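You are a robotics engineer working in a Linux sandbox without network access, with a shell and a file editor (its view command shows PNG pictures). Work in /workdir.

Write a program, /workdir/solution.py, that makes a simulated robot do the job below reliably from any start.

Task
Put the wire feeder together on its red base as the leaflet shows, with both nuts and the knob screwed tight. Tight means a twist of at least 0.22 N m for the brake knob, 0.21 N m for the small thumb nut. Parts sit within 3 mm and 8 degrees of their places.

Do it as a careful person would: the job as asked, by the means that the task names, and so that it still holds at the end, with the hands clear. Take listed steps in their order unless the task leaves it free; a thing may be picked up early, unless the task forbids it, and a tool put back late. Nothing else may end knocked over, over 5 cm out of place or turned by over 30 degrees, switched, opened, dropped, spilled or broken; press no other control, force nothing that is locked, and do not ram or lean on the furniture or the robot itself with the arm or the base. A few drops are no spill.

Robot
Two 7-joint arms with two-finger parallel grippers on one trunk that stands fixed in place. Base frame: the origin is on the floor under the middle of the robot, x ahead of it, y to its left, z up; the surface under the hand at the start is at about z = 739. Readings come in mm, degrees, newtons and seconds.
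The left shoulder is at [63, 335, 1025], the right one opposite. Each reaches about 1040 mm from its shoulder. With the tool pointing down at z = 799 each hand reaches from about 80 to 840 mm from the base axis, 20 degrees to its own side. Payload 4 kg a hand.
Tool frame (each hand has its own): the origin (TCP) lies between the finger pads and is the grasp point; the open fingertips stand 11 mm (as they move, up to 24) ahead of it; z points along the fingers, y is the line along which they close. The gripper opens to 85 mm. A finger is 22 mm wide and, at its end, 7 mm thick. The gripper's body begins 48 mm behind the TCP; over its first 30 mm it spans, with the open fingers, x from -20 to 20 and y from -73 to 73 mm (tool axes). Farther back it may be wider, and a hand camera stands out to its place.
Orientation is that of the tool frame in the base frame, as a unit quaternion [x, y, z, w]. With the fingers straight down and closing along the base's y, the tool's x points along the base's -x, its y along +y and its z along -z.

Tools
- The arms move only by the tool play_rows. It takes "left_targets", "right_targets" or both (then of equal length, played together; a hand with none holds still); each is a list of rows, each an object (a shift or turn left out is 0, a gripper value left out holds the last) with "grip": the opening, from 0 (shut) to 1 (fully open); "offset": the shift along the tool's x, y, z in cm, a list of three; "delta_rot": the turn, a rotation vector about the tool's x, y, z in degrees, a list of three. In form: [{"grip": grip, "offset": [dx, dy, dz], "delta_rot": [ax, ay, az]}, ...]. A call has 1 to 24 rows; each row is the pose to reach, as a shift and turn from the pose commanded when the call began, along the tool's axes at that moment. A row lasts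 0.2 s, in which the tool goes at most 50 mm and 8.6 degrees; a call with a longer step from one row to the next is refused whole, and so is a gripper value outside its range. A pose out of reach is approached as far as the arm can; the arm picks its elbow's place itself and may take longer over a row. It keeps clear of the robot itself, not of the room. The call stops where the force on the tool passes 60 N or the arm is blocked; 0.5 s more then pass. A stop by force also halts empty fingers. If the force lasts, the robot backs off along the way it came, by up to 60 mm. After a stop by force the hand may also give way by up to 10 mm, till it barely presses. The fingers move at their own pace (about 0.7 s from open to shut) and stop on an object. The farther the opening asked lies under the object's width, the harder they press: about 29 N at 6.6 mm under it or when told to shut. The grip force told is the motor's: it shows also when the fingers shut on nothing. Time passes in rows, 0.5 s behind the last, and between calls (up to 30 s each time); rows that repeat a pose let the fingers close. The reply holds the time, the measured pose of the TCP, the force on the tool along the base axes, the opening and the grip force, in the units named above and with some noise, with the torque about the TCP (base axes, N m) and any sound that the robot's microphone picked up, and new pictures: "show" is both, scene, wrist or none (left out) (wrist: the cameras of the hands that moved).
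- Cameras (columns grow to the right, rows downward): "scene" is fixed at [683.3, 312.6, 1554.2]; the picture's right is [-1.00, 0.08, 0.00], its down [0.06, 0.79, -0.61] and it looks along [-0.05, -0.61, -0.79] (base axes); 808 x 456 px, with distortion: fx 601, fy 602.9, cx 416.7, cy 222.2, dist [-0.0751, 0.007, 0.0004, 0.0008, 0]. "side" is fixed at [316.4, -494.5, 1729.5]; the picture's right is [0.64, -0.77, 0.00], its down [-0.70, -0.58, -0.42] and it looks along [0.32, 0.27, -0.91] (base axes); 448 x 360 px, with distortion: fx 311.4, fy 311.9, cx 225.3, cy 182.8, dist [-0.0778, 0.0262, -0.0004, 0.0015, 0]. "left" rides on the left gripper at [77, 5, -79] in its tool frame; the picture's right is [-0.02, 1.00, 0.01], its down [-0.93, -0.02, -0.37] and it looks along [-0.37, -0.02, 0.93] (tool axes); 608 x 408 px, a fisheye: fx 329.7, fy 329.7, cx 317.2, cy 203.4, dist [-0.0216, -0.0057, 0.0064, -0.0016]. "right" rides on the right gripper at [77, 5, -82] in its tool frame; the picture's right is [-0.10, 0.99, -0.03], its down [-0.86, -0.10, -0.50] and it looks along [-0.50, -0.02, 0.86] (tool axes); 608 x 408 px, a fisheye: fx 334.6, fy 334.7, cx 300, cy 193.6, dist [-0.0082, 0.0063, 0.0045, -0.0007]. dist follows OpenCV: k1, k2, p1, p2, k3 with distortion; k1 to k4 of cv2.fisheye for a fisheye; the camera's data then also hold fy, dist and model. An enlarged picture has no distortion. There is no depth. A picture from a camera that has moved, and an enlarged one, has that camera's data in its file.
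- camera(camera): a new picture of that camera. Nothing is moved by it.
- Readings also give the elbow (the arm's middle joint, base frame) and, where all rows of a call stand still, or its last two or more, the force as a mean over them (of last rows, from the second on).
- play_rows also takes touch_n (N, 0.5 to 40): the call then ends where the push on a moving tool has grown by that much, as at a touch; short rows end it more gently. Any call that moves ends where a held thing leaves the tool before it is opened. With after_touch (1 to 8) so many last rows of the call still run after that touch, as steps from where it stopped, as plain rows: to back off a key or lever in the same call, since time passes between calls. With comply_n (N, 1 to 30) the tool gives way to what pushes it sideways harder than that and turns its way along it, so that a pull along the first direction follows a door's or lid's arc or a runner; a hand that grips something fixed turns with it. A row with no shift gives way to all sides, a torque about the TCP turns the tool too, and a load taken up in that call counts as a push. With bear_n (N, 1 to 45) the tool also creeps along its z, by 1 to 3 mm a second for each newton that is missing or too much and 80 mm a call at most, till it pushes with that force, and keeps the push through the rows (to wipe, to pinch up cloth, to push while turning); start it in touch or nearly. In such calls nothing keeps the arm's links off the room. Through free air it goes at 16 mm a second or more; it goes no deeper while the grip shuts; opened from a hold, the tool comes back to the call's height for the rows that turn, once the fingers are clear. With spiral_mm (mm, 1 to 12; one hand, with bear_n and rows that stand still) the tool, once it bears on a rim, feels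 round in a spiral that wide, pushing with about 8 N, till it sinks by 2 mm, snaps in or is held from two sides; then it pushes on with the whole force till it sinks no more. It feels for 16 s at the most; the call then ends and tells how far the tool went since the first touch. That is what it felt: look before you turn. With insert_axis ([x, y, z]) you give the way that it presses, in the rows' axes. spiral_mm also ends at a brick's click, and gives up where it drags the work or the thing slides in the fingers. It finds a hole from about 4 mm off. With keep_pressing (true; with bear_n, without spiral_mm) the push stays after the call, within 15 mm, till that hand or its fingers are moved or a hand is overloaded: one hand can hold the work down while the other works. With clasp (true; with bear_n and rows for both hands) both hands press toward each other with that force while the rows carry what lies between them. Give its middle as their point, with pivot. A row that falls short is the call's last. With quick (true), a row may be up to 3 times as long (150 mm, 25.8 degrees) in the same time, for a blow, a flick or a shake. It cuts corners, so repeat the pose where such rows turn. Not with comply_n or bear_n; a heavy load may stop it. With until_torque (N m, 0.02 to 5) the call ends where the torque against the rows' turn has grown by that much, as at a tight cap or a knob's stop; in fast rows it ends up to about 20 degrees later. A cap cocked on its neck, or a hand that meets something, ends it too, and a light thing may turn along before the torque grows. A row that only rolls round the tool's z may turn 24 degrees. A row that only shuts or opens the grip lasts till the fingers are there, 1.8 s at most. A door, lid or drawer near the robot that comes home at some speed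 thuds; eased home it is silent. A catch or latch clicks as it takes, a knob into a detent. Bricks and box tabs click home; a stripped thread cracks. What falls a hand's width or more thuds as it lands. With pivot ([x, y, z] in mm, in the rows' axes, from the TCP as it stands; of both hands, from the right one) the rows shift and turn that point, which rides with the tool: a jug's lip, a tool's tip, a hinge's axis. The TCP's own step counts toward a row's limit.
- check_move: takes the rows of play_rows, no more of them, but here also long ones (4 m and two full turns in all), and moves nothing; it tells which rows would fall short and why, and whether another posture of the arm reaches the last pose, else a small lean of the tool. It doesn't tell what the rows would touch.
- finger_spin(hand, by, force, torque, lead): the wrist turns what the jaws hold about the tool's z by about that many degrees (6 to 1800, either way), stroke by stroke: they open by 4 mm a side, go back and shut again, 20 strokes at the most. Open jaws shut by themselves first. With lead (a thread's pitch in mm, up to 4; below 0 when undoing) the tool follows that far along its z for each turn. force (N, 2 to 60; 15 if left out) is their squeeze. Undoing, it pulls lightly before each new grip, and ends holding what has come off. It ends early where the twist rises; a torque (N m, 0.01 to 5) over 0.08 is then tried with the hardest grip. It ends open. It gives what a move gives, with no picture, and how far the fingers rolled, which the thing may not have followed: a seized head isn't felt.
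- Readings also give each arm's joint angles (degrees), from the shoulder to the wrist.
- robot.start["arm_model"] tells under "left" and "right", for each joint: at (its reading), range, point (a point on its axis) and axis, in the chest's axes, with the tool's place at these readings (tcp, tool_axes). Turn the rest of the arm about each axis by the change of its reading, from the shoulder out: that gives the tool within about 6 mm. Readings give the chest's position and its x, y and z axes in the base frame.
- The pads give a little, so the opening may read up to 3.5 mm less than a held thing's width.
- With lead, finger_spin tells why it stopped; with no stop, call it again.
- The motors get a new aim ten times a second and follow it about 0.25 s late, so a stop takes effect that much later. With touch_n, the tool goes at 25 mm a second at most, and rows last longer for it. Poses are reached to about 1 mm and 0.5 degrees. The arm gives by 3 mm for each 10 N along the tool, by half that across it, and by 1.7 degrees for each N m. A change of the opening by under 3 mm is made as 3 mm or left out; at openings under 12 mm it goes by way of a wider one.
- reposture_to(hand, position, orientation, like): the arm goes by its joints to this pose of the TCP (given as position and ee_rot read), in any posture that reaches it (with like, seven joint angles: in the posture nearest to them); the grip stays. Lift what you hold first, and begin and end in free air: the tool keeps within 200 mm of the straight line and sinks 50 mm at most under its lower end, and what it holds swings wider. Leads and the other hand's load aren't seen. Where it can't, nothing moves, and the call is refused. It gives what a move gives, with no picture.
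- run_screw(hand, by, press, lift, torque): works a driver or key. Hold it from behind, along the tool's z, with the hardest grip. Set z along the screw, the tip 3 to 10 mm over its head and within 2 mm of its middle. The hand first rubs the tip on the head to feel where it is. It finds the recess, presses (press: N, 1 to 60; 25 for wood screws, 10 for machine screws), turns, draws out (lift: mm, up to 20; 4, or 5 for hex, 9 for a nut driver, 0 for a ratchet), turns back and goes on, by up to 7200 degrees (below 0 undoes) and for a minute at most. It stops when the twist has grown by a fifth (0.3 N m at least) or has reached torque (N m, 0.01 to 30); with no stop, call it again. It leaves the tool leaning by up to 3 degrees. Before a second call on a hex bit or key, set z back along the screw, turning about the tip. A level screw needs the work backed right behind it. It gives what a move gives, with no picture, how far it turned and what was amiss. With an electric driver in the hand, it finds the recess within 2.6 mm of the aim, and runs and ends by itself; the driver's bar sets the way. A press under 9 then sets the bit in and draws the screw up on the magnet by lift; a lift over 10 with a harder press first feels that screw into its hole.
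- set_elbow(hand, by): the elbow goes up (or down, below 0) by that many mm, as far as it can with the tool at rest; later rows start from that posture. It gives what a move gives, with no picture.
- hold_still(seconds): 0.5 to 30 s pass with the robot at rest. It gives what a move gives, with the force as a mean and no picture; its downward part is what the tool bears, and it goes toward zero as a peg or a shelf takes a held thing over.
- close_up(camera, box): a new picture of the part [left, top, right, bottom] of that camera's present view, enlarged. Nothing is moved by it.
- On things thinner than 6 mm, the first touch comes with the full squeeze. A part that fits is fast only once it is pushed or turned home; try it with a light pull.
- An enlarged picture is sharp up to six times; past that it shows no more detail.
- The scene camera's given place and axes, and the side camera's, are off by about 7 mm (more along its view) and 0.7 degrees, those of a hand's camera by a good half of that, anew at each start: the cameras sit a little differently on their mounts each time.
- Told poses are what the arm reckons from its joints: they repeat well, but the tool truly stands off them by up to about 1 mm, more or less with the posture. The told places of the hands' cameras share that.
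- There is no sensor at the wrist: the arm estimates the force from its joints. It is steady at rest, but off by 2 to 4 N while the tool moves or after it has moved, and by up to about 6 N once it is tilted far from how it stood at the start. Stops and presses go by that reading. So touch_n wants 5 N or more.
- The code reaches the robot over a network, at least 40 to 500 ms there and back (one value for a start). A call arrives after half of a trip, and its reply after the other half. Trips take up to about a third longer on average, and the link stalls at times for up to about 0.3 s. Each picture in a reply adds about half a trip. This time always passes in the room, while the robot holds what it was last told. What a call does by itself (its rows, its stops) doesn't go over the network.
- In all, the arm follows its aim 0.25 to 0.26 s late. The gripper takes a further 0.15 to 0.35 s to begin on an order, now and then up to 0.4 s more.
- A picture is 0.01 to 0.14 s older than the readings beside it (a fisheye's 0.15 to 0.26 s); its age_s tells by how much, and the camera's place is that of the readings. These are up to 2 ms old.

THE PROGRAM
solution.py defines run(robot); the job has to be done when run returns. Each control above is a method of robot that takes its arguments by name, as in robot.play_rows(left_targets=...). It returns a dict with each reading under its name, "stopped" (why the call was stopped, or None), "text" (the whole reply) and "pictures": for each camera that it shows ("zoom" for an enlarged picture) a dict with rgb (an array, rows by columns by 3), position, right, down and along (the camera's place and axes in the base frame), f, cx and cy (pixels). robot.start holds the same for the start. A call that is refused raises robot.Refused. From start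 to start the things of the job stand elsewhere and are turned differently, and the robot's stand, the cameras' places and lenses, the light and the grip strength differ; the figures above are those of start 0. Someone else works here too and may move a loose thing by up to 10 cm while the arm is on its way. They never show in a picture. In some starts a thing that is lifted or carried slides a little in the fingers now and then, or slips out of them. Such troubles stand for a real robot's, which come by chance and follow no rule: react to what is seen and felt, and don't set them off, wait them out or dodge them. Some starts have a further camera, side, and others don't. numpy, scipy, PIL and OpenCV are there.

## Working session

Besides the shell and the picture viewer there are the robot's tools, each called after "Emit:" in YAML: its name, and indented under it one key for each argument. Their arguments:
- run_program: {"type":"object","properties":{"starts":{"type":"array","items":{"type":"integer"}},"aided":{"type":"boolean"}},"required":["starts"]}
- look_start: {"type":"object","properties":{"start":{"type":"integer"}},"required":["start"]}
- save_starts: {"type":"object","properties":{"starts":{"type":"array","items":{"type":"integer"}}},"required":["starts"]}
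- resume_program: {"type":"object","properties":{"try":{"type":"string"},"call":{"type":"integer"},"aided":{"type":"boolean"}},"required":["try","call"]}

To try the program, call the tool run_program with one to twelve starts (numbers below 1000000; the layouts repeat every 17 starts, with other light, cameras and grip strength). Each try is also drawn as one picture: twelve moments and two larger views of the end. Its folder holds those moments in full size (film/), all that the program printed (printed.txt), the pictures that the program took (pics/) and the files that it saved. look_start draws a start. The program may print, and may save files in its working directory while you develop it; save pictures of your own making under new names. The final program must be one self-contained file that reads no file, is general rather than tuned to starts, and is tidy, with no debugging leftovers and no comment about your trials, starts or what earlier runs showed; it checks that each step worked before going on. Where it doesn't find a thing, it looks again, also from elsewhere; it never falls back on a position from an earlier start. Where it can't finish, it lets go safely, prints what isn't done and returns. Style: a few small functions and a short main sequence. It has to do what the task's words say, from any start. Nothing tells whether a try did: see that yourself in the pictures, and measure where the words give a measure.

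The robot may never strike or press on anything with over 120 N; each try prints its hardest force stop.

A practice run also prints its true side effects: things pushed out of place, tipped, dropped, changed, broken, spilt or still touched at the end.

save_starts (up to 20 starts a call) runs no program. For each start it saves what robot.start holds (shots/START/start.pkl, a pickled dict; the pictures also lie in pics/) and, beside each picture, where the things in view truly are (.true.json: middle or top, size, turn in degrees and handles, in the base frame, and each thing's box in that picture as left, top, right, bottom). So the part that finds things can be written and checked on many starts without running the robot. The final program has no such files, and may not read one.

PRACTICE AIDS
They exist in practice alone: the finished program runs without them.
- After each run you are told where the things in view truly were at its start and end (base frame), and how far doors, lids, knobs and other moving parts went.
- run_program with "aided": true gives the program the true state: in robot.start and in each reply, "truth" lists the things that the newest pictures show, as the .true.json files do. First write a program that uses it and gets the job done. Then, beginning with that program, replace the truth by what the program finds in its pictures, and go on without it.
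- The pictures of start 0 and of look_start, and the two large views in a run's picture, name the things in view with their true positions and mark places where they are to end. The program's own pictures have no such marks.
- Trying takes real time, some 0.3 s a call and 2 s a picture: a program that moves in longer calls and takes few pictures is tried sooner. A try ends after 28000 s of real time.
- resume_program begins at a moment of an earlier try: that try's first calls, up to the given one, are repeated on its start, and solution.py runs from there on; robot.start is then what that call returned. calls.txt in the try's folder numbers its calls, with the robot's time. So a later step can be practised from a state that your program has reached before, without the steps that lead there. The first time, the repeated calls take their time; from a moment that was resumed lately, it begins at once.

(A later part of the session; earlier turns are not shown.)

View /workdir/view/a.png

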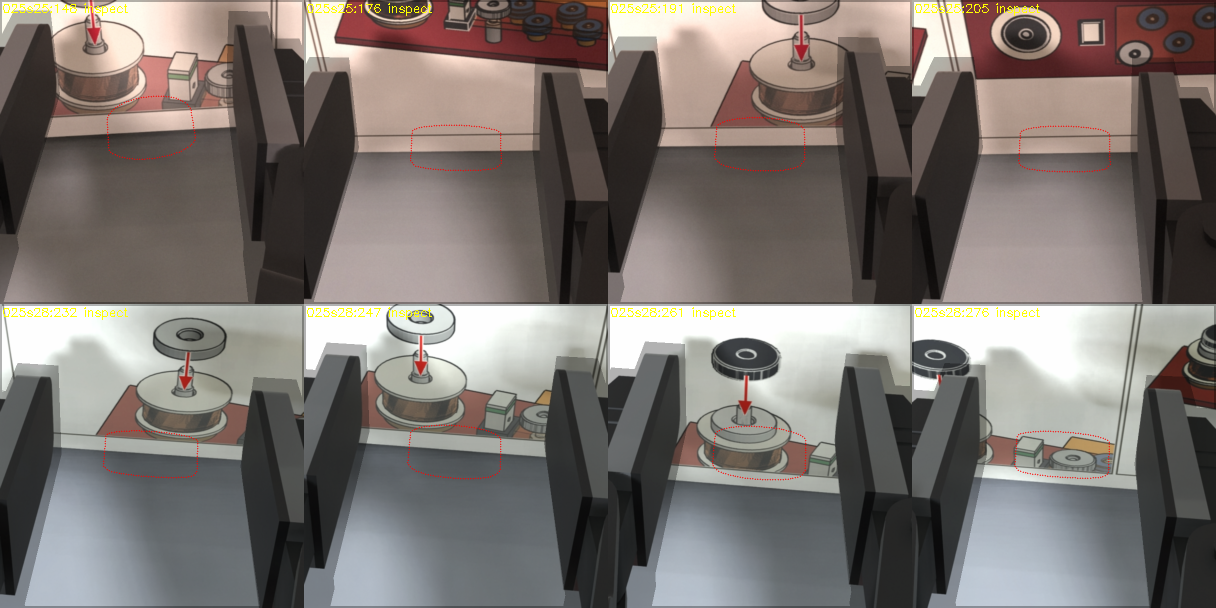

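```bash
cd /workdir && wc -l src/* && cat src/10_geometry.py src/20_kit.py src/30_view.py
```

```text
   90 src/10_geometry.py
  106 src/20_kit.py
  116 src/30_view.py
  156 src/40_hand.py
   77 src/50_base.py
   78 src/60_room.py
   90 src/70_parts.py
  132 src/80_bench.py
  149 src/90_planning.py
  166 src/92_handling.py
   55 src/99_main.py
 1215 total
"""Assembles the wire feeder on its red base, in the order of the leaflet.

Lengths are in mm and angles in degrees; a pose is a 4 x 4 matrix in the robot's base frame.
The kit is described at its nominal size; the pose of a thing also holds the kit's measured scale.
"""
import contextlib
import functools
import itertools
import math
from dataclasses import dataclass

import cv2
import numpy as np
from numpy.linalg import inv, norm
from scipy import ndimage
from scipy.optimize import least_squares
from scipy.spatial import cKDTree
from scipy.spatial.transform import Rotation


class Setback(Exception):
    """A step did not work out; it may be tried again after a new look."""


# ---------------------------------------------------------------- geometry

def pose(shift=(0, 0, 0), turn=(0, 0, 0), scale=1.0):
    T = np.eye(4)
    T[:3, :3] = scale * cv2.Rodrigues(np.radians(np.array(turn, float)))[0]
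    T[:3, 3] = shift
    return T


def moved(T, points):
    return np.asarray(points, float) @ T[:3, :3].T + T[:3, 3]


def nudged(T, shift=(0, 0, 0), turn=(0, 0, 0), scale=1.0):
    """T shifted, and turned about its own origin, along the base axes."""
    return pose(T[:3, 3] + shift, turn, scale) @ pose(-T[:3, 3]) @ T


def lifted(T, by):
    return nudged(T, (0, 0, by))


def apart(A, B):
    return norm(A[:3, 3] - B[:3, 3])


def way_between(A, B):
    """The shift and the turn from A to B, along the axes of A."""
    way = inv(A) @ B
    return way[:3, 3], Rotation.from_matrix(way[:3, :3]).as_rotvec(degrees=True)


def bearing(v):
    return math.degrees(math.atan2(v[1], v[0]))


def wrapped(angle):
    return (angle + 180) % 360 - 180


def unit(v):
    return v / norm(v, axis=-1, keepdims=True)


def tool_pose(position, heading, tilt=0.0):
    """Fingers down, the camera on the side of `heading`, the fingers then swung that way by `tilt`."""
    return pose(position, (0, 0, heading)) @ pose(turn=(180, 0, 0)) @ pose(turn=(0, tilt, 0))


def lathe(*rings, at=(0, 0)):
    """Points of upright circles, each given as (radius, height)."""
    a = np.linspace(0, 2 * np.pi, 48, endpoint=False)
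    return np.concatenate([np.c_[at[0] + r * np.cos(a), at[1] + r * np.sin(a), 0 * a + z] for r, z in rings])


def block(x, y, z):
    return np.array(list(itertools.product(x, y, z)), float)


def filled(corners, step):
    """Points all over the faces of a block, which may taper."""
    grid = block(*(np.linspace(0, 1, math.ceil(side / step) + 1) for side in np.ptp(corners, axis=0)))
    grid = grid[(grid % 1 == 0).any(1)]
    return (1 - abs(grid[:, None] - block((0, 1), (0, 1), (0, 1)))).prod(2) @ corners


# ---------------------------------------------------------------- the kit

TABLE_GUESS = 739.0
PLATE_TOP = 10.0
COLLAR_RADIUS = 8.0
GREEN_BAND = 12.0
PLATE = block((-137.2, 137.2), (-44.65, 44.65), (2.8, 9.8))
PINS = [(-2.75 + 20 * i, -11.5 if i % 2 else 11.5) for i in range(5)]
POSTS = [(-14.75, -22.0), (89.25, -22.0)]
SOCKETS = [(-46.75, 0.0), (121.25, 0.0)]
SPINDLE = [(-94.75, 0.0)]
SOCKET_WALLS = [block((x - 9.3, x + 9.3), (-12.3, 12.3), (9.8, 19.8)) for x, _ in SOCKETS]
SHOULDERS = [lathe((6, 33), at=at) for at in POSTS]
BASE_OUTLINES = [(PLATE, 1)] + [(solid, -1) for solid in SOCKET_WALLS + SHOULDERS]
BASE_POINTS = np.concatenate(
    [filled(solid, 4) for solid in [PLATE] + SOCKET_WALLS]
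    + [lathe(*((radius, z) for z in range(top, 10, -3)), at=at)[::6]
       for places, radius, top in ((PINS, 3, 32), (POSTS, 6, 33), (POSTS, 3, 52), (SPINDLE, 5, 72)) for at in places])


@dataclass(eq=False)
class Kind:
    """One step of the leaflet. A part's frame lies at its middle, with z up as it is to sit."""
    name: str
    size: tuple
    bevel: float
    bore: float          # the radius of its holes
    colour: tuple        # warmth, greenness and brightness against the table
    places: list         # where it goes on the base
    seat: float          # the height of its underside there
    mouth: float         # the height at which its pin or socket begins
    toe: float           # how far over its underside the fingertips take it
    holes: tuple = ((0, 0),)
    collar: float = 0.0  # the height of a narrow collar under it
    thread: float = 0.0  # how far over its seat the thread takes it
    pitch: float = 0.0
    twist: float = 0.0   # what makes it tight, in N m

    def __post_init__(self):
        self.half = x, y, z = np.array(self.size) / 2
        self.round = x == y
        if self.round:
            body = lathe((x, self.collar + self.bevel - z), (x, z - self.bevel), (x - self.bevel, z))
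            self.points = lathe(*((x, level) for level in np.linspace(-z, z, 6)), (0.6 * x, z))
        else:
            corners = block((-x, x), (-y, y), (-z, z))
            body = np.concatenate([corners - self.bevel * np.sign(corners) * cut for cut in 1 - np.eye(3)])
            self.points = filled(corners, 3)
        holes, holes_below = ([lathe((self.bore, level), at=at) for at in self.holes] for level in (z - 0.9, 0.9 - z))
        collar = [lathe((COLLAR_RADIUS, 0.4 - z))] if self.collar else []
        self.solids_in_view = {1: [body] + holes, 0: [body], -1: [body] + holes_below + collar}
        sides = [] if x > 4 * z else [(0, 90, 0)] if self.round else [(0, 90, 0), (90, 0, 0)]
        self.faces = [pose(turn=turn) for turn in [(0, 0, 0)] + sides + [(180, 0, 0)] * len(collar)]


@dataclass(eq=False)
class Part:
    kind: Kind
    T: np.ndarray

    @property
    def way_up(self):
        """1 when upright, 0 on its side, -1 upside down."""
        return round(self.T[2, 2])

    @property
    def points(self):
        return moved(self.T, self.kind.points)

    @property
    def bottom(self):
        return self.points[:, 2].min()

    @property
    def top(self):
        return self.points[:, 2].max()

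    @property
    def outlines(self):
        return [(solid, 0) for solid in self.kind.solids_in_view[self.way_up]]

    @property
    def period(self):
        """The turn about the upright after which it looks the same; 0 if it does so after any."""
        if self.way_up:
            return 0 if self.kind.round else 360 if self.kind.holes else 180
        return 360 if self.kind.collar else 180

    def overlaps(self, other):
        beside = (abs(moved(inv(self.T), (*other.T[:2, 3], self.T[2, 3]))) > self.kind.half + 5).any()
        return not beside and max(self.bottom, other.bottom) < min(self.top, other.top) - 3


LEAFLET = [
    Kind("brass bush", (14, 14, 10), 0.35, 3.4, (0.8, 0.2, -0.15), PINS, seat=10, mouth=32.4, toe=2),
    Kind("roller", (22, 22, 12), 0.8, 3.4, (-1.0, 0, 0.15), PINS, seat=20, mouth=32.4, toe=4.5),
    Kind("wire guide", (12, 18, 34), 0.6, 0, (0, 0, 0.4), SOCKETS, seat=10, mouth=20, toe=17, holes=()),
    Kind("cover", (131, 55, 8), 0, 3.7, (0.9, 0.12, -0.1), [(37.25, -4)], seat=33, mouth=52, toe=1.5, holes=((-52, -18), (52, -18))),
    Kind("thumb nut", (26, 26, 13.5), 0.9, 3.35, (0, 0, 0), POSTS, seat=41, mouth=52, toe=5, collar=3.5, thread=5, pitch=1.0, twist=0.21),
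    Kind("cork ring", (44, 44, 9), 0.7, 5.5, (0.7, 0.12, 0.05), SPINDLE, seat=10, mouth=72, toe=2),
    Kind("spool", (52, 52, 30), 0, 5.5, (0, 0, 0.4), SPINDLE, seat=19, mouth=72, toe=2),
    Kind("pressure ring", (36, 36, 9), 0.7, 5.5, (0, 0, 0.1), SPINDLE, seat=49, mouth=72, toe=2),
    Kind("brake knob", (34, 34, 14), 1.0, 4.35, (0, 0, -0.85), SPINDLE, seat=58, mouth=72, toe=5, collar=4, thread=8.8, pitch=1.25, twist=0.22),
]


# ---------------------------------------------------------------- pictures

def camera_pose(picture):
    T = pose(picture["position"])
    T[:3, :3] = Rotation.from_matrix(np.c_[picture["right"], picture["down"], picture["along"]]).as_matrix()
    return T


def warped(image, H, size, border=cv2.BORDER_CONSTANT):
    return cv2.warpPerspective(image, H, size, flags=cv2.WARP_INVERSE_MAP | cv2.INTER_LINEAR, borderMode=border)


def redness(rgb):
    return (rgb[..., 0] - rgb[..., 1]) / (rgb[..., 0] + rgb[..., 1] + 20)


class View:
    """An enlarged picture of a hand's camera."""

    def __init__(self, hand, picture):
        self.hand, self.told = hand, camera_pose(picture)
        self.rgb = cv2.GaussianBlur(picture["rgb"].astype(np.float32), (0, 0), 0.7)
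        self.shade = np.log(self.rgb.min(2) + 25)
        self.brightness = np.median(self.rgb[::8, ::8].max(2))
        self.K = np.array([[picture["f"], 0, picture["cx"]], [0, picture["f"], picture["cy"]], [0, 0, 1]])
        self.tool = self.told @ inv(hand.mount)
        self.clear = np.zeros(self.rgb.shape[:2], np.uint8)
        self.clear[4:-4, 4:-4] = 1
        for solid in finger_blocks(hand.width):
            self.hide(self.tool, solid, hand.doubt)

    @property
    def T(self):
        return self.told @ self.hand.correction

    def pixels(self, points):
        p = moved(inv(self.T), points) @ self.K.T
        return p[..., :2] / np.maximum(p[..., 2:], 1)

    def from_plane(self, z):
        """The homography from (x, y) at height z to pixels."""
        P = self.K @ inv(self.T)[:3]
        return np.c_[P[:, :2], P[:, 2] * z + P[:, 3]]

    def colours(self, uv):
        return cv2.remap(self.rgb, uv.astype(np.float32), None, cv2.INTER_LINEAR, borderMode=cv2.BORDER_REPLICATE)

    def tones(self, points):
        """The colours at these points, as shares of the table's."""
        return (np.minimum(self.colours(self.pixels(points)[None])[0] / self.hand.tint, 255) + 10) / (self.brightness + 10)

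    def hide(self, T, solid, margin):
        corners = self.pixels(moved(T, solid + margin * np.sign(solid - solid.mean(0))))
        cv2.fillConvexPoly(self.clear, cv2.convexHull(corners.clip(-3e4, 3e4).astype(np.int32)), 0)

    def shows(self, uv):
        u, v = uv.clip(0, np.array(self.clear.shape[::-1]) - 1).astype(int).T
        return self.clear[v, u] > 0

    def outline(self, T, solid):
        """Points of a convex solid along its outline, with the outline's outward normals in the picture."""
        uv = self.pixels(moved(T, solid))
        i = cv2.convexHull(uv.astype(np.float32), returnPoints=False)[:, 0]
        j = np.roll(i, -1)
        side = uv[j] - uv[i]
        length = norm(side, axis=1) + 1e-9
        ends = np.cumsum(length)
        way = np.linspace(0, ends[-1], int(np.clip(ends[-1] / 5, 24, 240)), endpoint=False)
        k = np.searchsorted(ends, way, side="right")
        rest = ((ends[k] - way) / length[k])[:, None]
        points = solid[i[k]] * rest + solid[j[k]] * (1 - rest)
        seen = self.shows(self.pixels(moved(T, points)))
        return points[seen], (np.c_[side[k, 1], -side[k, 0]] / length[k, None])[seen]

    def edges(self, uv, normals, reach, red_inside):
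        """How far along each normal the best edge lies (NaN: none); red_inside is 1, -1, or 0 for any edge."""
        t = np.arange(-reach - 3, reach + 4)
        rgb = self.colours(uv[:, None] + normals[:, None] * t[:, None])
        slope = norm(rgb[:, 3:-1] - rgb[:, 1:-3], axis=2)
        before, here, after = slope[:, :-2], slope[:, 1:-1], slope[:, 2:]
        merit = np.sqrt(here)
        if red_inside:
            merit = red_inside * (redness(rgb[:, 1:-5]) - redness(rgb[:, 5:-1])) - 0.1
        merit = merit * (here >= np.maximum(before, after)) * (here > 6) * np.exp(-0.5 * (t[3:-3] / reach) ** 2)
        exact = t[3:-3] + 0.5 * (before - after) / np.minimum(before - 2 * here + after, -1e-6)
        return np.where(merit.max(1) > 0, exact[np.arange(len(uv)), merit.argmax(1)], np.nan)


def fit_outlines(views, outlines, place, slack, reaches):
    """Adjusts the parameters of place(x) till the outlines lie on edges in all views.

    `slack` is how far each parameter may be expected to go from zero.
    Returns the pose and the share of each outline that lies on an edge.
    """
    x, slack = np.zeros(len(slack)), np.array(slack, float)

    def misses(x):
        T = place(x)
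        return [((view.pixels(moved(T, points)) - found) * normals).sum(1) for view, points, normals, found, _ in pairs]

    for reach in reaches:
        T, pairs = place(x), []
        for view, (number, (solid, red_inside)) in itertools.product(views, enumerate(outlines)):
            points, normals = view.outline(T, solid)
            if len(points):
                uv = view.pixels(moved(T, points))
                found = uv + normals * view.edges(uv, normals, reach, red_inside)[:, None]
                pairs.append((view, points, normals, found, number))
        x = least_squares(lambda x: np.nan_to_num(np.concatenate(misses(x) + [x / slack])), x,
                          loss="cauchy", f_scale=reach / 5, x_scale=slack, max_nfev=15).x
    hits = np.zeros((len(outlines), 2))
    for pair, miss in zip(pairs, misses(x)):
        hits[pair[-1]] += (abs(miss) < 0.6 * reaches[-1]).sum(), len(miss)
    return place(x), (hits[:, 0] + 0.5) / (hits[:, 1] + 1)
```

```bash
cd /workdir && cat src/40_hand.py src/50_base.py src/60_room.py
```

```text
# ---------------------------------------------------------------- the arms

UPPER_ARM, FOREARM, WRIST_TO_TCP = 420.8, 314.4, 309.5
FULLY_OPEN = 85.0


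def fingertip(width):
    """How far ahead of the TCP the fingertips are at this opening."""
    return math.sqrt(57.5 ** 2 - (min(width, FULLY_OPEN) / 2 - 5.5) ** 2) - 33.1


def finger_blocks(width):
    w, tip = width / 2, fingertip(width)
    link = block((-14, 14), (w, w + 31), (-68 - w / 2, tip - 38))
    link[2::4, 1] = 66
    one = [block((-11, 11), (w, w + 7), (tip - 38, tip)), block((-8, 8), (w + 7, w + 13), (tip - 38, tip - 6)),
           link, block((-14, 14), (40, 66), (-90, -68 - w / 2)), block((-20, 20), (0, 40), (-90, -48))]
    return one + [solid * (1, -1, 1) for solid in one]


@functools.cache
def hand_points(width):
    """Points all over the fingers, the gripper's body, its cameras and the wrist."""
    boxes = [block((-54, -32), (-20, 20), (-119, -81)), block((38, 100), (-19, 19), (-120, -78)), block((38, 76), (-47, 47), (-168, -133))]
    body = lathe(*((38 if z > -200 else 43, z) for z in range(-340, -89, 10)))[::2]
    return np.concatenate([body] + [filled(solid, np.interp(solid[:, 2].mean(), (-70, 0), (10, 3.5))) for solid in finger_blocks(width) + boxes])


class Hand:
    def __init__(self, robot, side):
        self.robot, self.side, self.sign = robot, side, 1 if side == "left" else -1
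        self.shoulder = np.array([60.0, 330.0 * self.sign, robot.start["chest position"][2]])
        self.note(robot.start)
        self.aim = self.T
        place = (330, 520, 1100) if side == "left" else (380, -230, 1100)
        self.rest = tool_pose(place, self.outward(place))
        self.lens = robot.start["pictures"][side]
        self.mount = inv(self.T) @ camera_pose(self.lens)
        self.correction, self.doubt, self.tint = np.eye(4), 7.0, np.ones(3)

    def note(self, reply):
        self.T = pose(reply[self.side + "_position"])
        self.T[:3, :3] = Rotation.from_quat(reply[self.side + "_ee_rot"]).as_matrix()
        self.width, self.joints = reply[self.side + "_width"], np.array(reply[self.side + "_joint angles"])
        self.stopped = reply["stopped"]

    def posture(self, T):
        """The joint angles for a tool pose with the elbow straight up, or None if it is out of reach."""
        arm = moved(T, (0, 0, -WRIST_TO_TCP)) - self.shoulder
        span, swing = norm(arm), bearing(arm)
        if not 360 < span < 726:
            return None
        lift = math.degrees(math.acos(arm[2] / span)
                            - math.acos((UPPER_ARM ** 2 + span ** 2 - FOREARM ** 2) / (2 * UPPER_ARM * span)))
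        elbow = math.degrees(math.acos((span ** 2 - UPPER_ARM ** 2 - FOREARM ** 2) / (2 * UPPER_ARM * FOREARM)))
        R = pose(turn=(0, -lift - elbow, 0)) @ pose(turn=(0, 0, -swing)) @ T
        roll = (bearing(R[:, 2]) + 90) % 180 - 90
        R = pose(turn=(0, 0, -roll)) @ R
        bend, spin = bearing((R[2, 2], R[0, 2])), bearing((-R[1, 1], -R[1, 0]))
        if abs(bend) > 110 or abs(spin) > 150:
            return None
        return np.array([-self.sign * swing, lift, 0, elbow, self.sign * roll, bend, self.sign * spin])

    def tool_at(self, joints):
        a, b, c, d, e, f, g = joints * (-self.sign, 1, self.sign, 1, self.sign, 1, self.sign)
        T = pose(self.shoulder)
        for roll, bend, length in ((a, b, UPPER_ARM), (c, d, FOREARM), (e, f, WRIST_TO_TCP)):
            T = T @ pose(turn=(0, 0, roll)) @ pose(turn=(0, bend, 0)) @ pose((0, 0, length))
        return T @ pose(turn=(0, 0, g + 180))

    def outward(self, point):
        return bearing(np.asarray(point)[:2] - self.shoulder[:2])

    def drawn_back(self, T, z, reach):
        """The pose raised to at least z and brought within `reach` of the shoulder."""
        arm = T[:2, 3] - self.shoulder[:2]
        return nudged(T, (*(unit(arm) * min(0, reach - norm(arm))), max(0, z - T[2, 3])))

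    def sweep(self, start, end):
        """The tool's poses between two postures."""
        count = math.ceil((abs(end - start) * (1, 1, 1, 1, 0.5, 0.5, 0.15)).max() / 1.5)
        return map(self.tool_at, np.linspace(start, end, count + 1)[1:])

    def route(self, joints, goal, is_free, splits=3):
        """Poses through which the arm can swing from this posture to the goal; None if it finds none."""
        start, end = self.tool_at(joints), self.posture(goal)
        if end is None or not is_free(goal):
            return None
        if all(T[2, 3] > min(start[2, 3], goal[2, 3]) - 25 and is_free(T) for T in self.sweep(joints, end)):
            return [goal]
        middle = start @ pose(*np.divide(way_between(start, goal), 2))
        first = splits and self.route(joints, middle, is_free, splits - 1)
        second = first and self.route(self.posture(middle), goal, is_free, splits - 1)
        return first + second if second else None

    def swing_to(self, T, splits=2):
        """A long move, made by the joints so that the elbow stays up and off the walls."""
        joints = self.posture(T)
        if joints is None or splits < 0:
            raise Setback("the arm finds no way")
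        try:
            self.note(self.robot.reposture_to(hand=self.side, position=T[:3, 3].tolist(), like=joints.tolist(),
                                              orientation=Rotation.from_matrix(T[:3, :3]).as_quat().tolist()))
        except self.robot.Refused:
            self.swing_to(self.tool_at((self.joints + joints) / 2), splits - 1)
            self.swing_to(T, splits - 1)
        self.aim = self.T if self.stopped else T
        if self.stopped:
            raise Setback(f"the arm was stopped: {self.stopped}")

    def park(self):
        self.swing_to(self.rest)

    def play(self, rows, **options):
        self.note(self.robot.play_rows(**{self.side + "_targets": rows}, **options))
        step = pose(10 * np.array(rows[-1].get("offset", (0, 0, 0))), rows[-1].get("delta_rot", (0, 0, 0)))
        self.aim = self.T if self.stopped else self.aim @ step

    def glide_to(self, T, step=25.0, rest=0, **options):
        """A short straight move."""
        shift, turn = way_between(self.aim, T)
        count = int(np.clip(math.ceil(max(norm(shift) / step, norm(turn) / 6)), 1, 24 - rest))
        shares = np.minimum(np.arange(1, count + rest + 1) / count, 1)
        self.play([{"offset": (shift * s / 10).round(2).tolist(), "delta_rot": (turn * s).round(1).tolist()}
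                   for s in shares], **options)

    def level_to(self, z, **options):
        self.glide_to(lifted(self.aim, z - self.aim[2, 3]), **options)

    def feel_for_hole(self):
        """Feels round in a spiral, pressing lightly; True if the tool sank."""
        before = self.T[2, 3]
        self.play([{}] * 10, bear_n=8, spiral_mm=3)
        self.aim = nudged(self.aim, (self.T - self.aim)[:3, 3])
        return self.T[2, 3] < before - 1.5

    def grip(self, width):
        self.play([{"grip": min(float(width) / FULLY_OPEN, 1.0)}])

    def look(self, points, margin):
        """An enlarged picture of these points and a margin round them, taken once the arm is at rest."""
        self.note(self.robot.hold_still(seconds=0.5))
        p = moved(inv(self.T @ self.mount @ self.correction), np.atleast_2d(points))
        size, f = np.array(self.lens["rgb"].shape[1::-1]), self.lens["f"]
        uv = (self.lens["cx"], self.lens["cy"]) + f * unit(p[:, :2]) * np.arccos(unit(p)[:, 2:])
        middle = np.clip((uv.min(0) + uv.max(0)) / 2, 20, size - 20)
        half = np.min([np.ptp(uv, axis=0) / 2 + f * math.atan2(margin, norm(p.mean(0))), middle, size - middle], 0)
        box = np.r_[middle - half, middle + half].astype(int).tolist()
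        return View(self, self.robot.close_up(camera=self.side, box=box)["pictures"]["zoom"])

    def viewpoint(self, target, distance, heading, tilt):
        """The tool pose that has the target this far from the camera, in the part of its view free of fingers."""
        T = tool_pose(target, heading, tilt)
        return T @ pose(-self.mount[:3, 3] - distance * unit(np.array([-0.22, 0, 1])))


# ---------------------------------------------------------------- finding the base

MAP_CORNER, MAP_SIZE = np.array([200, -860]), (1000, 1400)


def flattened(view, z):
    """The picture laid onto the level z as a map of one pixel a mm, and where that map is valid."""
    H = view.from_plane(z) @ np.array([[1, 0, MAP_CORNER[0]], [0, 1, MAP_CORNER[1]], [0, 0, 1.0]])
    return warped(view.rgb, H, MAP_SIZE), warped(view.clear, H, MAP_SIZE)


def scan_table(hand, variant):
    """Overlapping pictures of the whole work area; each variant takes them from other places."""
    views, columns = [], list(enumerate(np.linspace(-1, 1, 7)))
    for x_eye, x_target, row in ((400, 500, columns), (540, 820, columns[::-1])):
        for number, across in row:
            stagger = 35 * (-1) ** (number + variant)
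            eye = np.array([x_eye + stagger, -10 + 230 * across, TABLE_GUESS + 450 + 30 * (variant % 3)])
            target = np.array([x_target, -130 + 470 * across, TABLE_GUESS])
            sight = target - eye
            tilt = 12 + math.degrees(math.acos(-unit(sight)[2]))
            T = hand.viewpoint(target, norm(sight), bearing(sight), tilt)
            if hand.posture(T) is not None:
                hand.swing_to(T)
                views.append(hand.look(target, 0.55 * norm(sight)))
    return views


def spot_base(views):
    """The place, direction (but for a half turn) and scale of the long red plate."""
    maps = [flattened(view, TABLE_GUESS + PLATE_TOP) for view in views]
    red = sum((redness(rgb) - np.median(redness(rgb)[valid > 0]) > 0.16) * valid for rgb, valid in maps)
    mask = (red > 0.5 * sum(valid for _, valid in maps)).astype(np.uint8)
    found = []
    for contour in cv2.findContours(mask, cv2.RETR_EXTERNAL, cv2.CHAIN_APPROX_SIMPLE)[0]:
        middle, (a, b), angle = cv2.minAreaRect(contour)
        if 220 < max(a, b) < 340 and 65 < min(a, b) < 125:
            guess = pose((*(MAP_CORNER + middle), TABLE_GUESS), (0, 0, angle + 90 * (b > a)), max(a, b) / 275)
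            found.append((cv2.contourArea(contour) / (a * b), guess))
    if not found:
        raise Setback("the red base is not in sight")
    return max(found, key=lambda item: item[0])[1]


def find_base(views):
    guess = spot_base(views)
    fits = [fit_outlines(views, BASE_OUTLINES, lambda x: nudged(guess, x[:3], (0, 0, flip + x[3]), 1 + x[4]),
                         (10, 10, 10, 5, 0.05), (20, 12, 8)) for flip in (0, 180)]
    return max(fits, key=lambda fit: fit[1].sum())[0]


def find_base_again(views, base):
    seen = spot_base(views)
    turn = (bearing(seen[:, 0]) - bearing(base[:, 0]) + 90) % 180 - 90
    guess = nudged(base, (*(seen - base)[:2, 3], 0), (0, 0, turn))
    return fit_outlines(views, BASE_OUTLINES, lambda x: nudged(guess, (x[0], x[1], 0), (0, 0, x[2])), (10, 10, 5), (20, 10, 5))[0]


def calibrate(hand, base, far_views):
    """Looks at the base from all sides, and finds how the camera truly sits and where the base is."""
    middle, views = moved(base, (0, 0, PLATE_TOP)), list(far_views)
    for distance, turn, tilt in ((240, 135, 0), (310, 45, 0), (240, -45, 0), (260, -80, 45), (310, -135, 0)):
        hand.swing_to(hand.viewpoint(middle, distance, hand.outward(middle) + turn, tilt))
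        views.append(hand.look(middle, 160))

    def place(x):
        hand.correction = pose(x[5:8], x[8:])
        return nudged(base, x[:3], (0, 0, x[3]), 1 + x[4])

    base, support = fit_outlines(views, BASE_OUTLINES, place, (10, 10, 10, 5, 0.05, 5, 5, 5, 1, 1, 1), (24, 14, 8, 4, 3))
    if support.mean() < 0.5:
        raise Setback("the pictures of the base do not agree")
    table = np.median([view.rgb[::8, ::8] for view in views[len(far_views):]], (0, 1, 2))
    hand.doubt, hand.tint = 0.7, table / table.max()
    return base


# ---------------------------------------------------------------- what is in the way

AMPLE, SCANT = 12.0, 2.5


def blurred(image, sigma):
    return cv2.GaussianBlur(image, (0, 0), sigma)


def relief(views, table):
    """Points on the edges of all that stands on the table: along each ray, the level at which the views agree."""
    eye = pose(np.mean([view.T[:3, 3] for view in views], 0), (180, 0, 0)) @ pose(turn=(0, 32, 0))
    P, size, details = np.array([[260, 0, 300], [0, 260, 380], [0, 0, 1]]) @ inv(eye)[:3], (580, 840), []
    for view in views:
        detail = blurred(view.shade, 1.0) - blurred(view.shade, 2.2)
        details.append(view.clear * detail / np.sqrt(blurred(detail ** 2, 3) + 0.005 ** 2))
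    levels = table + np.arange(-20, 300, 4)
    best, usual, level, picture = np.zeros((4, *size[::-1]), np.float32)
    for z in levels:
        count, total, power = np.zeros((3, *size[::-1]), np.float32)
        for view, detail in zip(views, details):
            H = view.from_plane(z) @ inv(np.c_[P[:, :2], P[:, 2] * z + P[:, 3]])
            layer = warped(detail, H, size)
            count += layer != 0
            total += layer
            power += layer ** 2
        agreement = blurred((total ** 2 - power) / np.maximum(count - 1, 1), 2) / (blurred(power, 2) + 0.05 * count + 0.3)
        usual += np.maximum(agreement, 0) / len(levels)
        better = agreement > best
        best[better], level[better], picture[better] = agreement[better], z, (total / (count + 0.01))[better]
    sure = np.where((best > 0.55) & (usual < 0.4 * best), level, 0).astype(np.int16)
    cv2.filterSpeckles(sure, 0, 90, 5)
    v, u = np.nonzero((sure > 0) & (np.hypot(*np.gradient(picture)) > 0.45))
    rays = np.c_[u, v, np.ones(len(u))] @ inv(P[:, :3]).T
    points = eye[:3, 3] + rays * ((level[v, u] - eye[2, 3]) / rays[:, 2])[:, None]
    return points[np.unique(points // 3, axis=0, return_index=True)[1]]


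def walls_in(points, table, base):
    """The walls along the table's right and far edges, as rows (a, b, c) with a x + b y + c > 0 on this side."""
    edges = points[abs(points[:, 2] - table) < 10, :2]
    right, lines = edges[edges[:, 1] < base[1, 3] - 100], []
    for angle in np.radians(np.arange(-30, 30, 0.25)):
        inward = np.array([-math.sin(angle), math.cos(angle)])
        counts, offsets = np.histogram(right @ inward, np.arange(-1500, 500, 2))
        counts = np.convolve(counts, np.ones(5), "same")
        lines.append((counts.max(), *inward, -offsets[counts.argmax()] - 3))
    _, a, b, c = max(lines)
    return np.array([[a, b, c], [-b, a, np.percentile(edges @ (b, -a), 99) - 10]])


def standing(points, table):
    """Those points that are joined to the table; the others are mismatches."""
    points = points[points[:, 2] > table + 6]
    cells = tuple(((points - points.min(0)) // 12).astype(int).T)
    grid = np.zeros(np.max(cells, 1) + 1, bool)
    grid[cells] = True
    groups = ndimage.label(grid, np.ones((3, 3, 3)))[0][cells]
    return points[np.isin(groups, groups[points[:, 2] < table + 45])]


class Obstacles:
    def __init__(self, points, walls, table):
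        self.tree, self.walls, self.table = cKDTree(points), walls, table

    def distances(self, points, most):
        to_things = self.tree.query(points, distance_upper_bound=most)[0]
        to_walls = (points[:, :2] @ self.walls[:, :2].T + self.walls[:, 2]).min(1)
        return np.minimum(np.minimum(to_things, to_walls), most)

    def room(self, T, shape):
        """The least free space round points that ride with the tool; those far up the hand need more."""
        points, margin = moved(T, shape), 0.07 * np.clip(10 - shape[:, 2], 0, 250)
        if (points[:, 2] - self.table < 0.6 * margin - 0.5).any():
            return -math.inf
        return min((self.distances(points, 30) - margin).min(), AMPLE)
```

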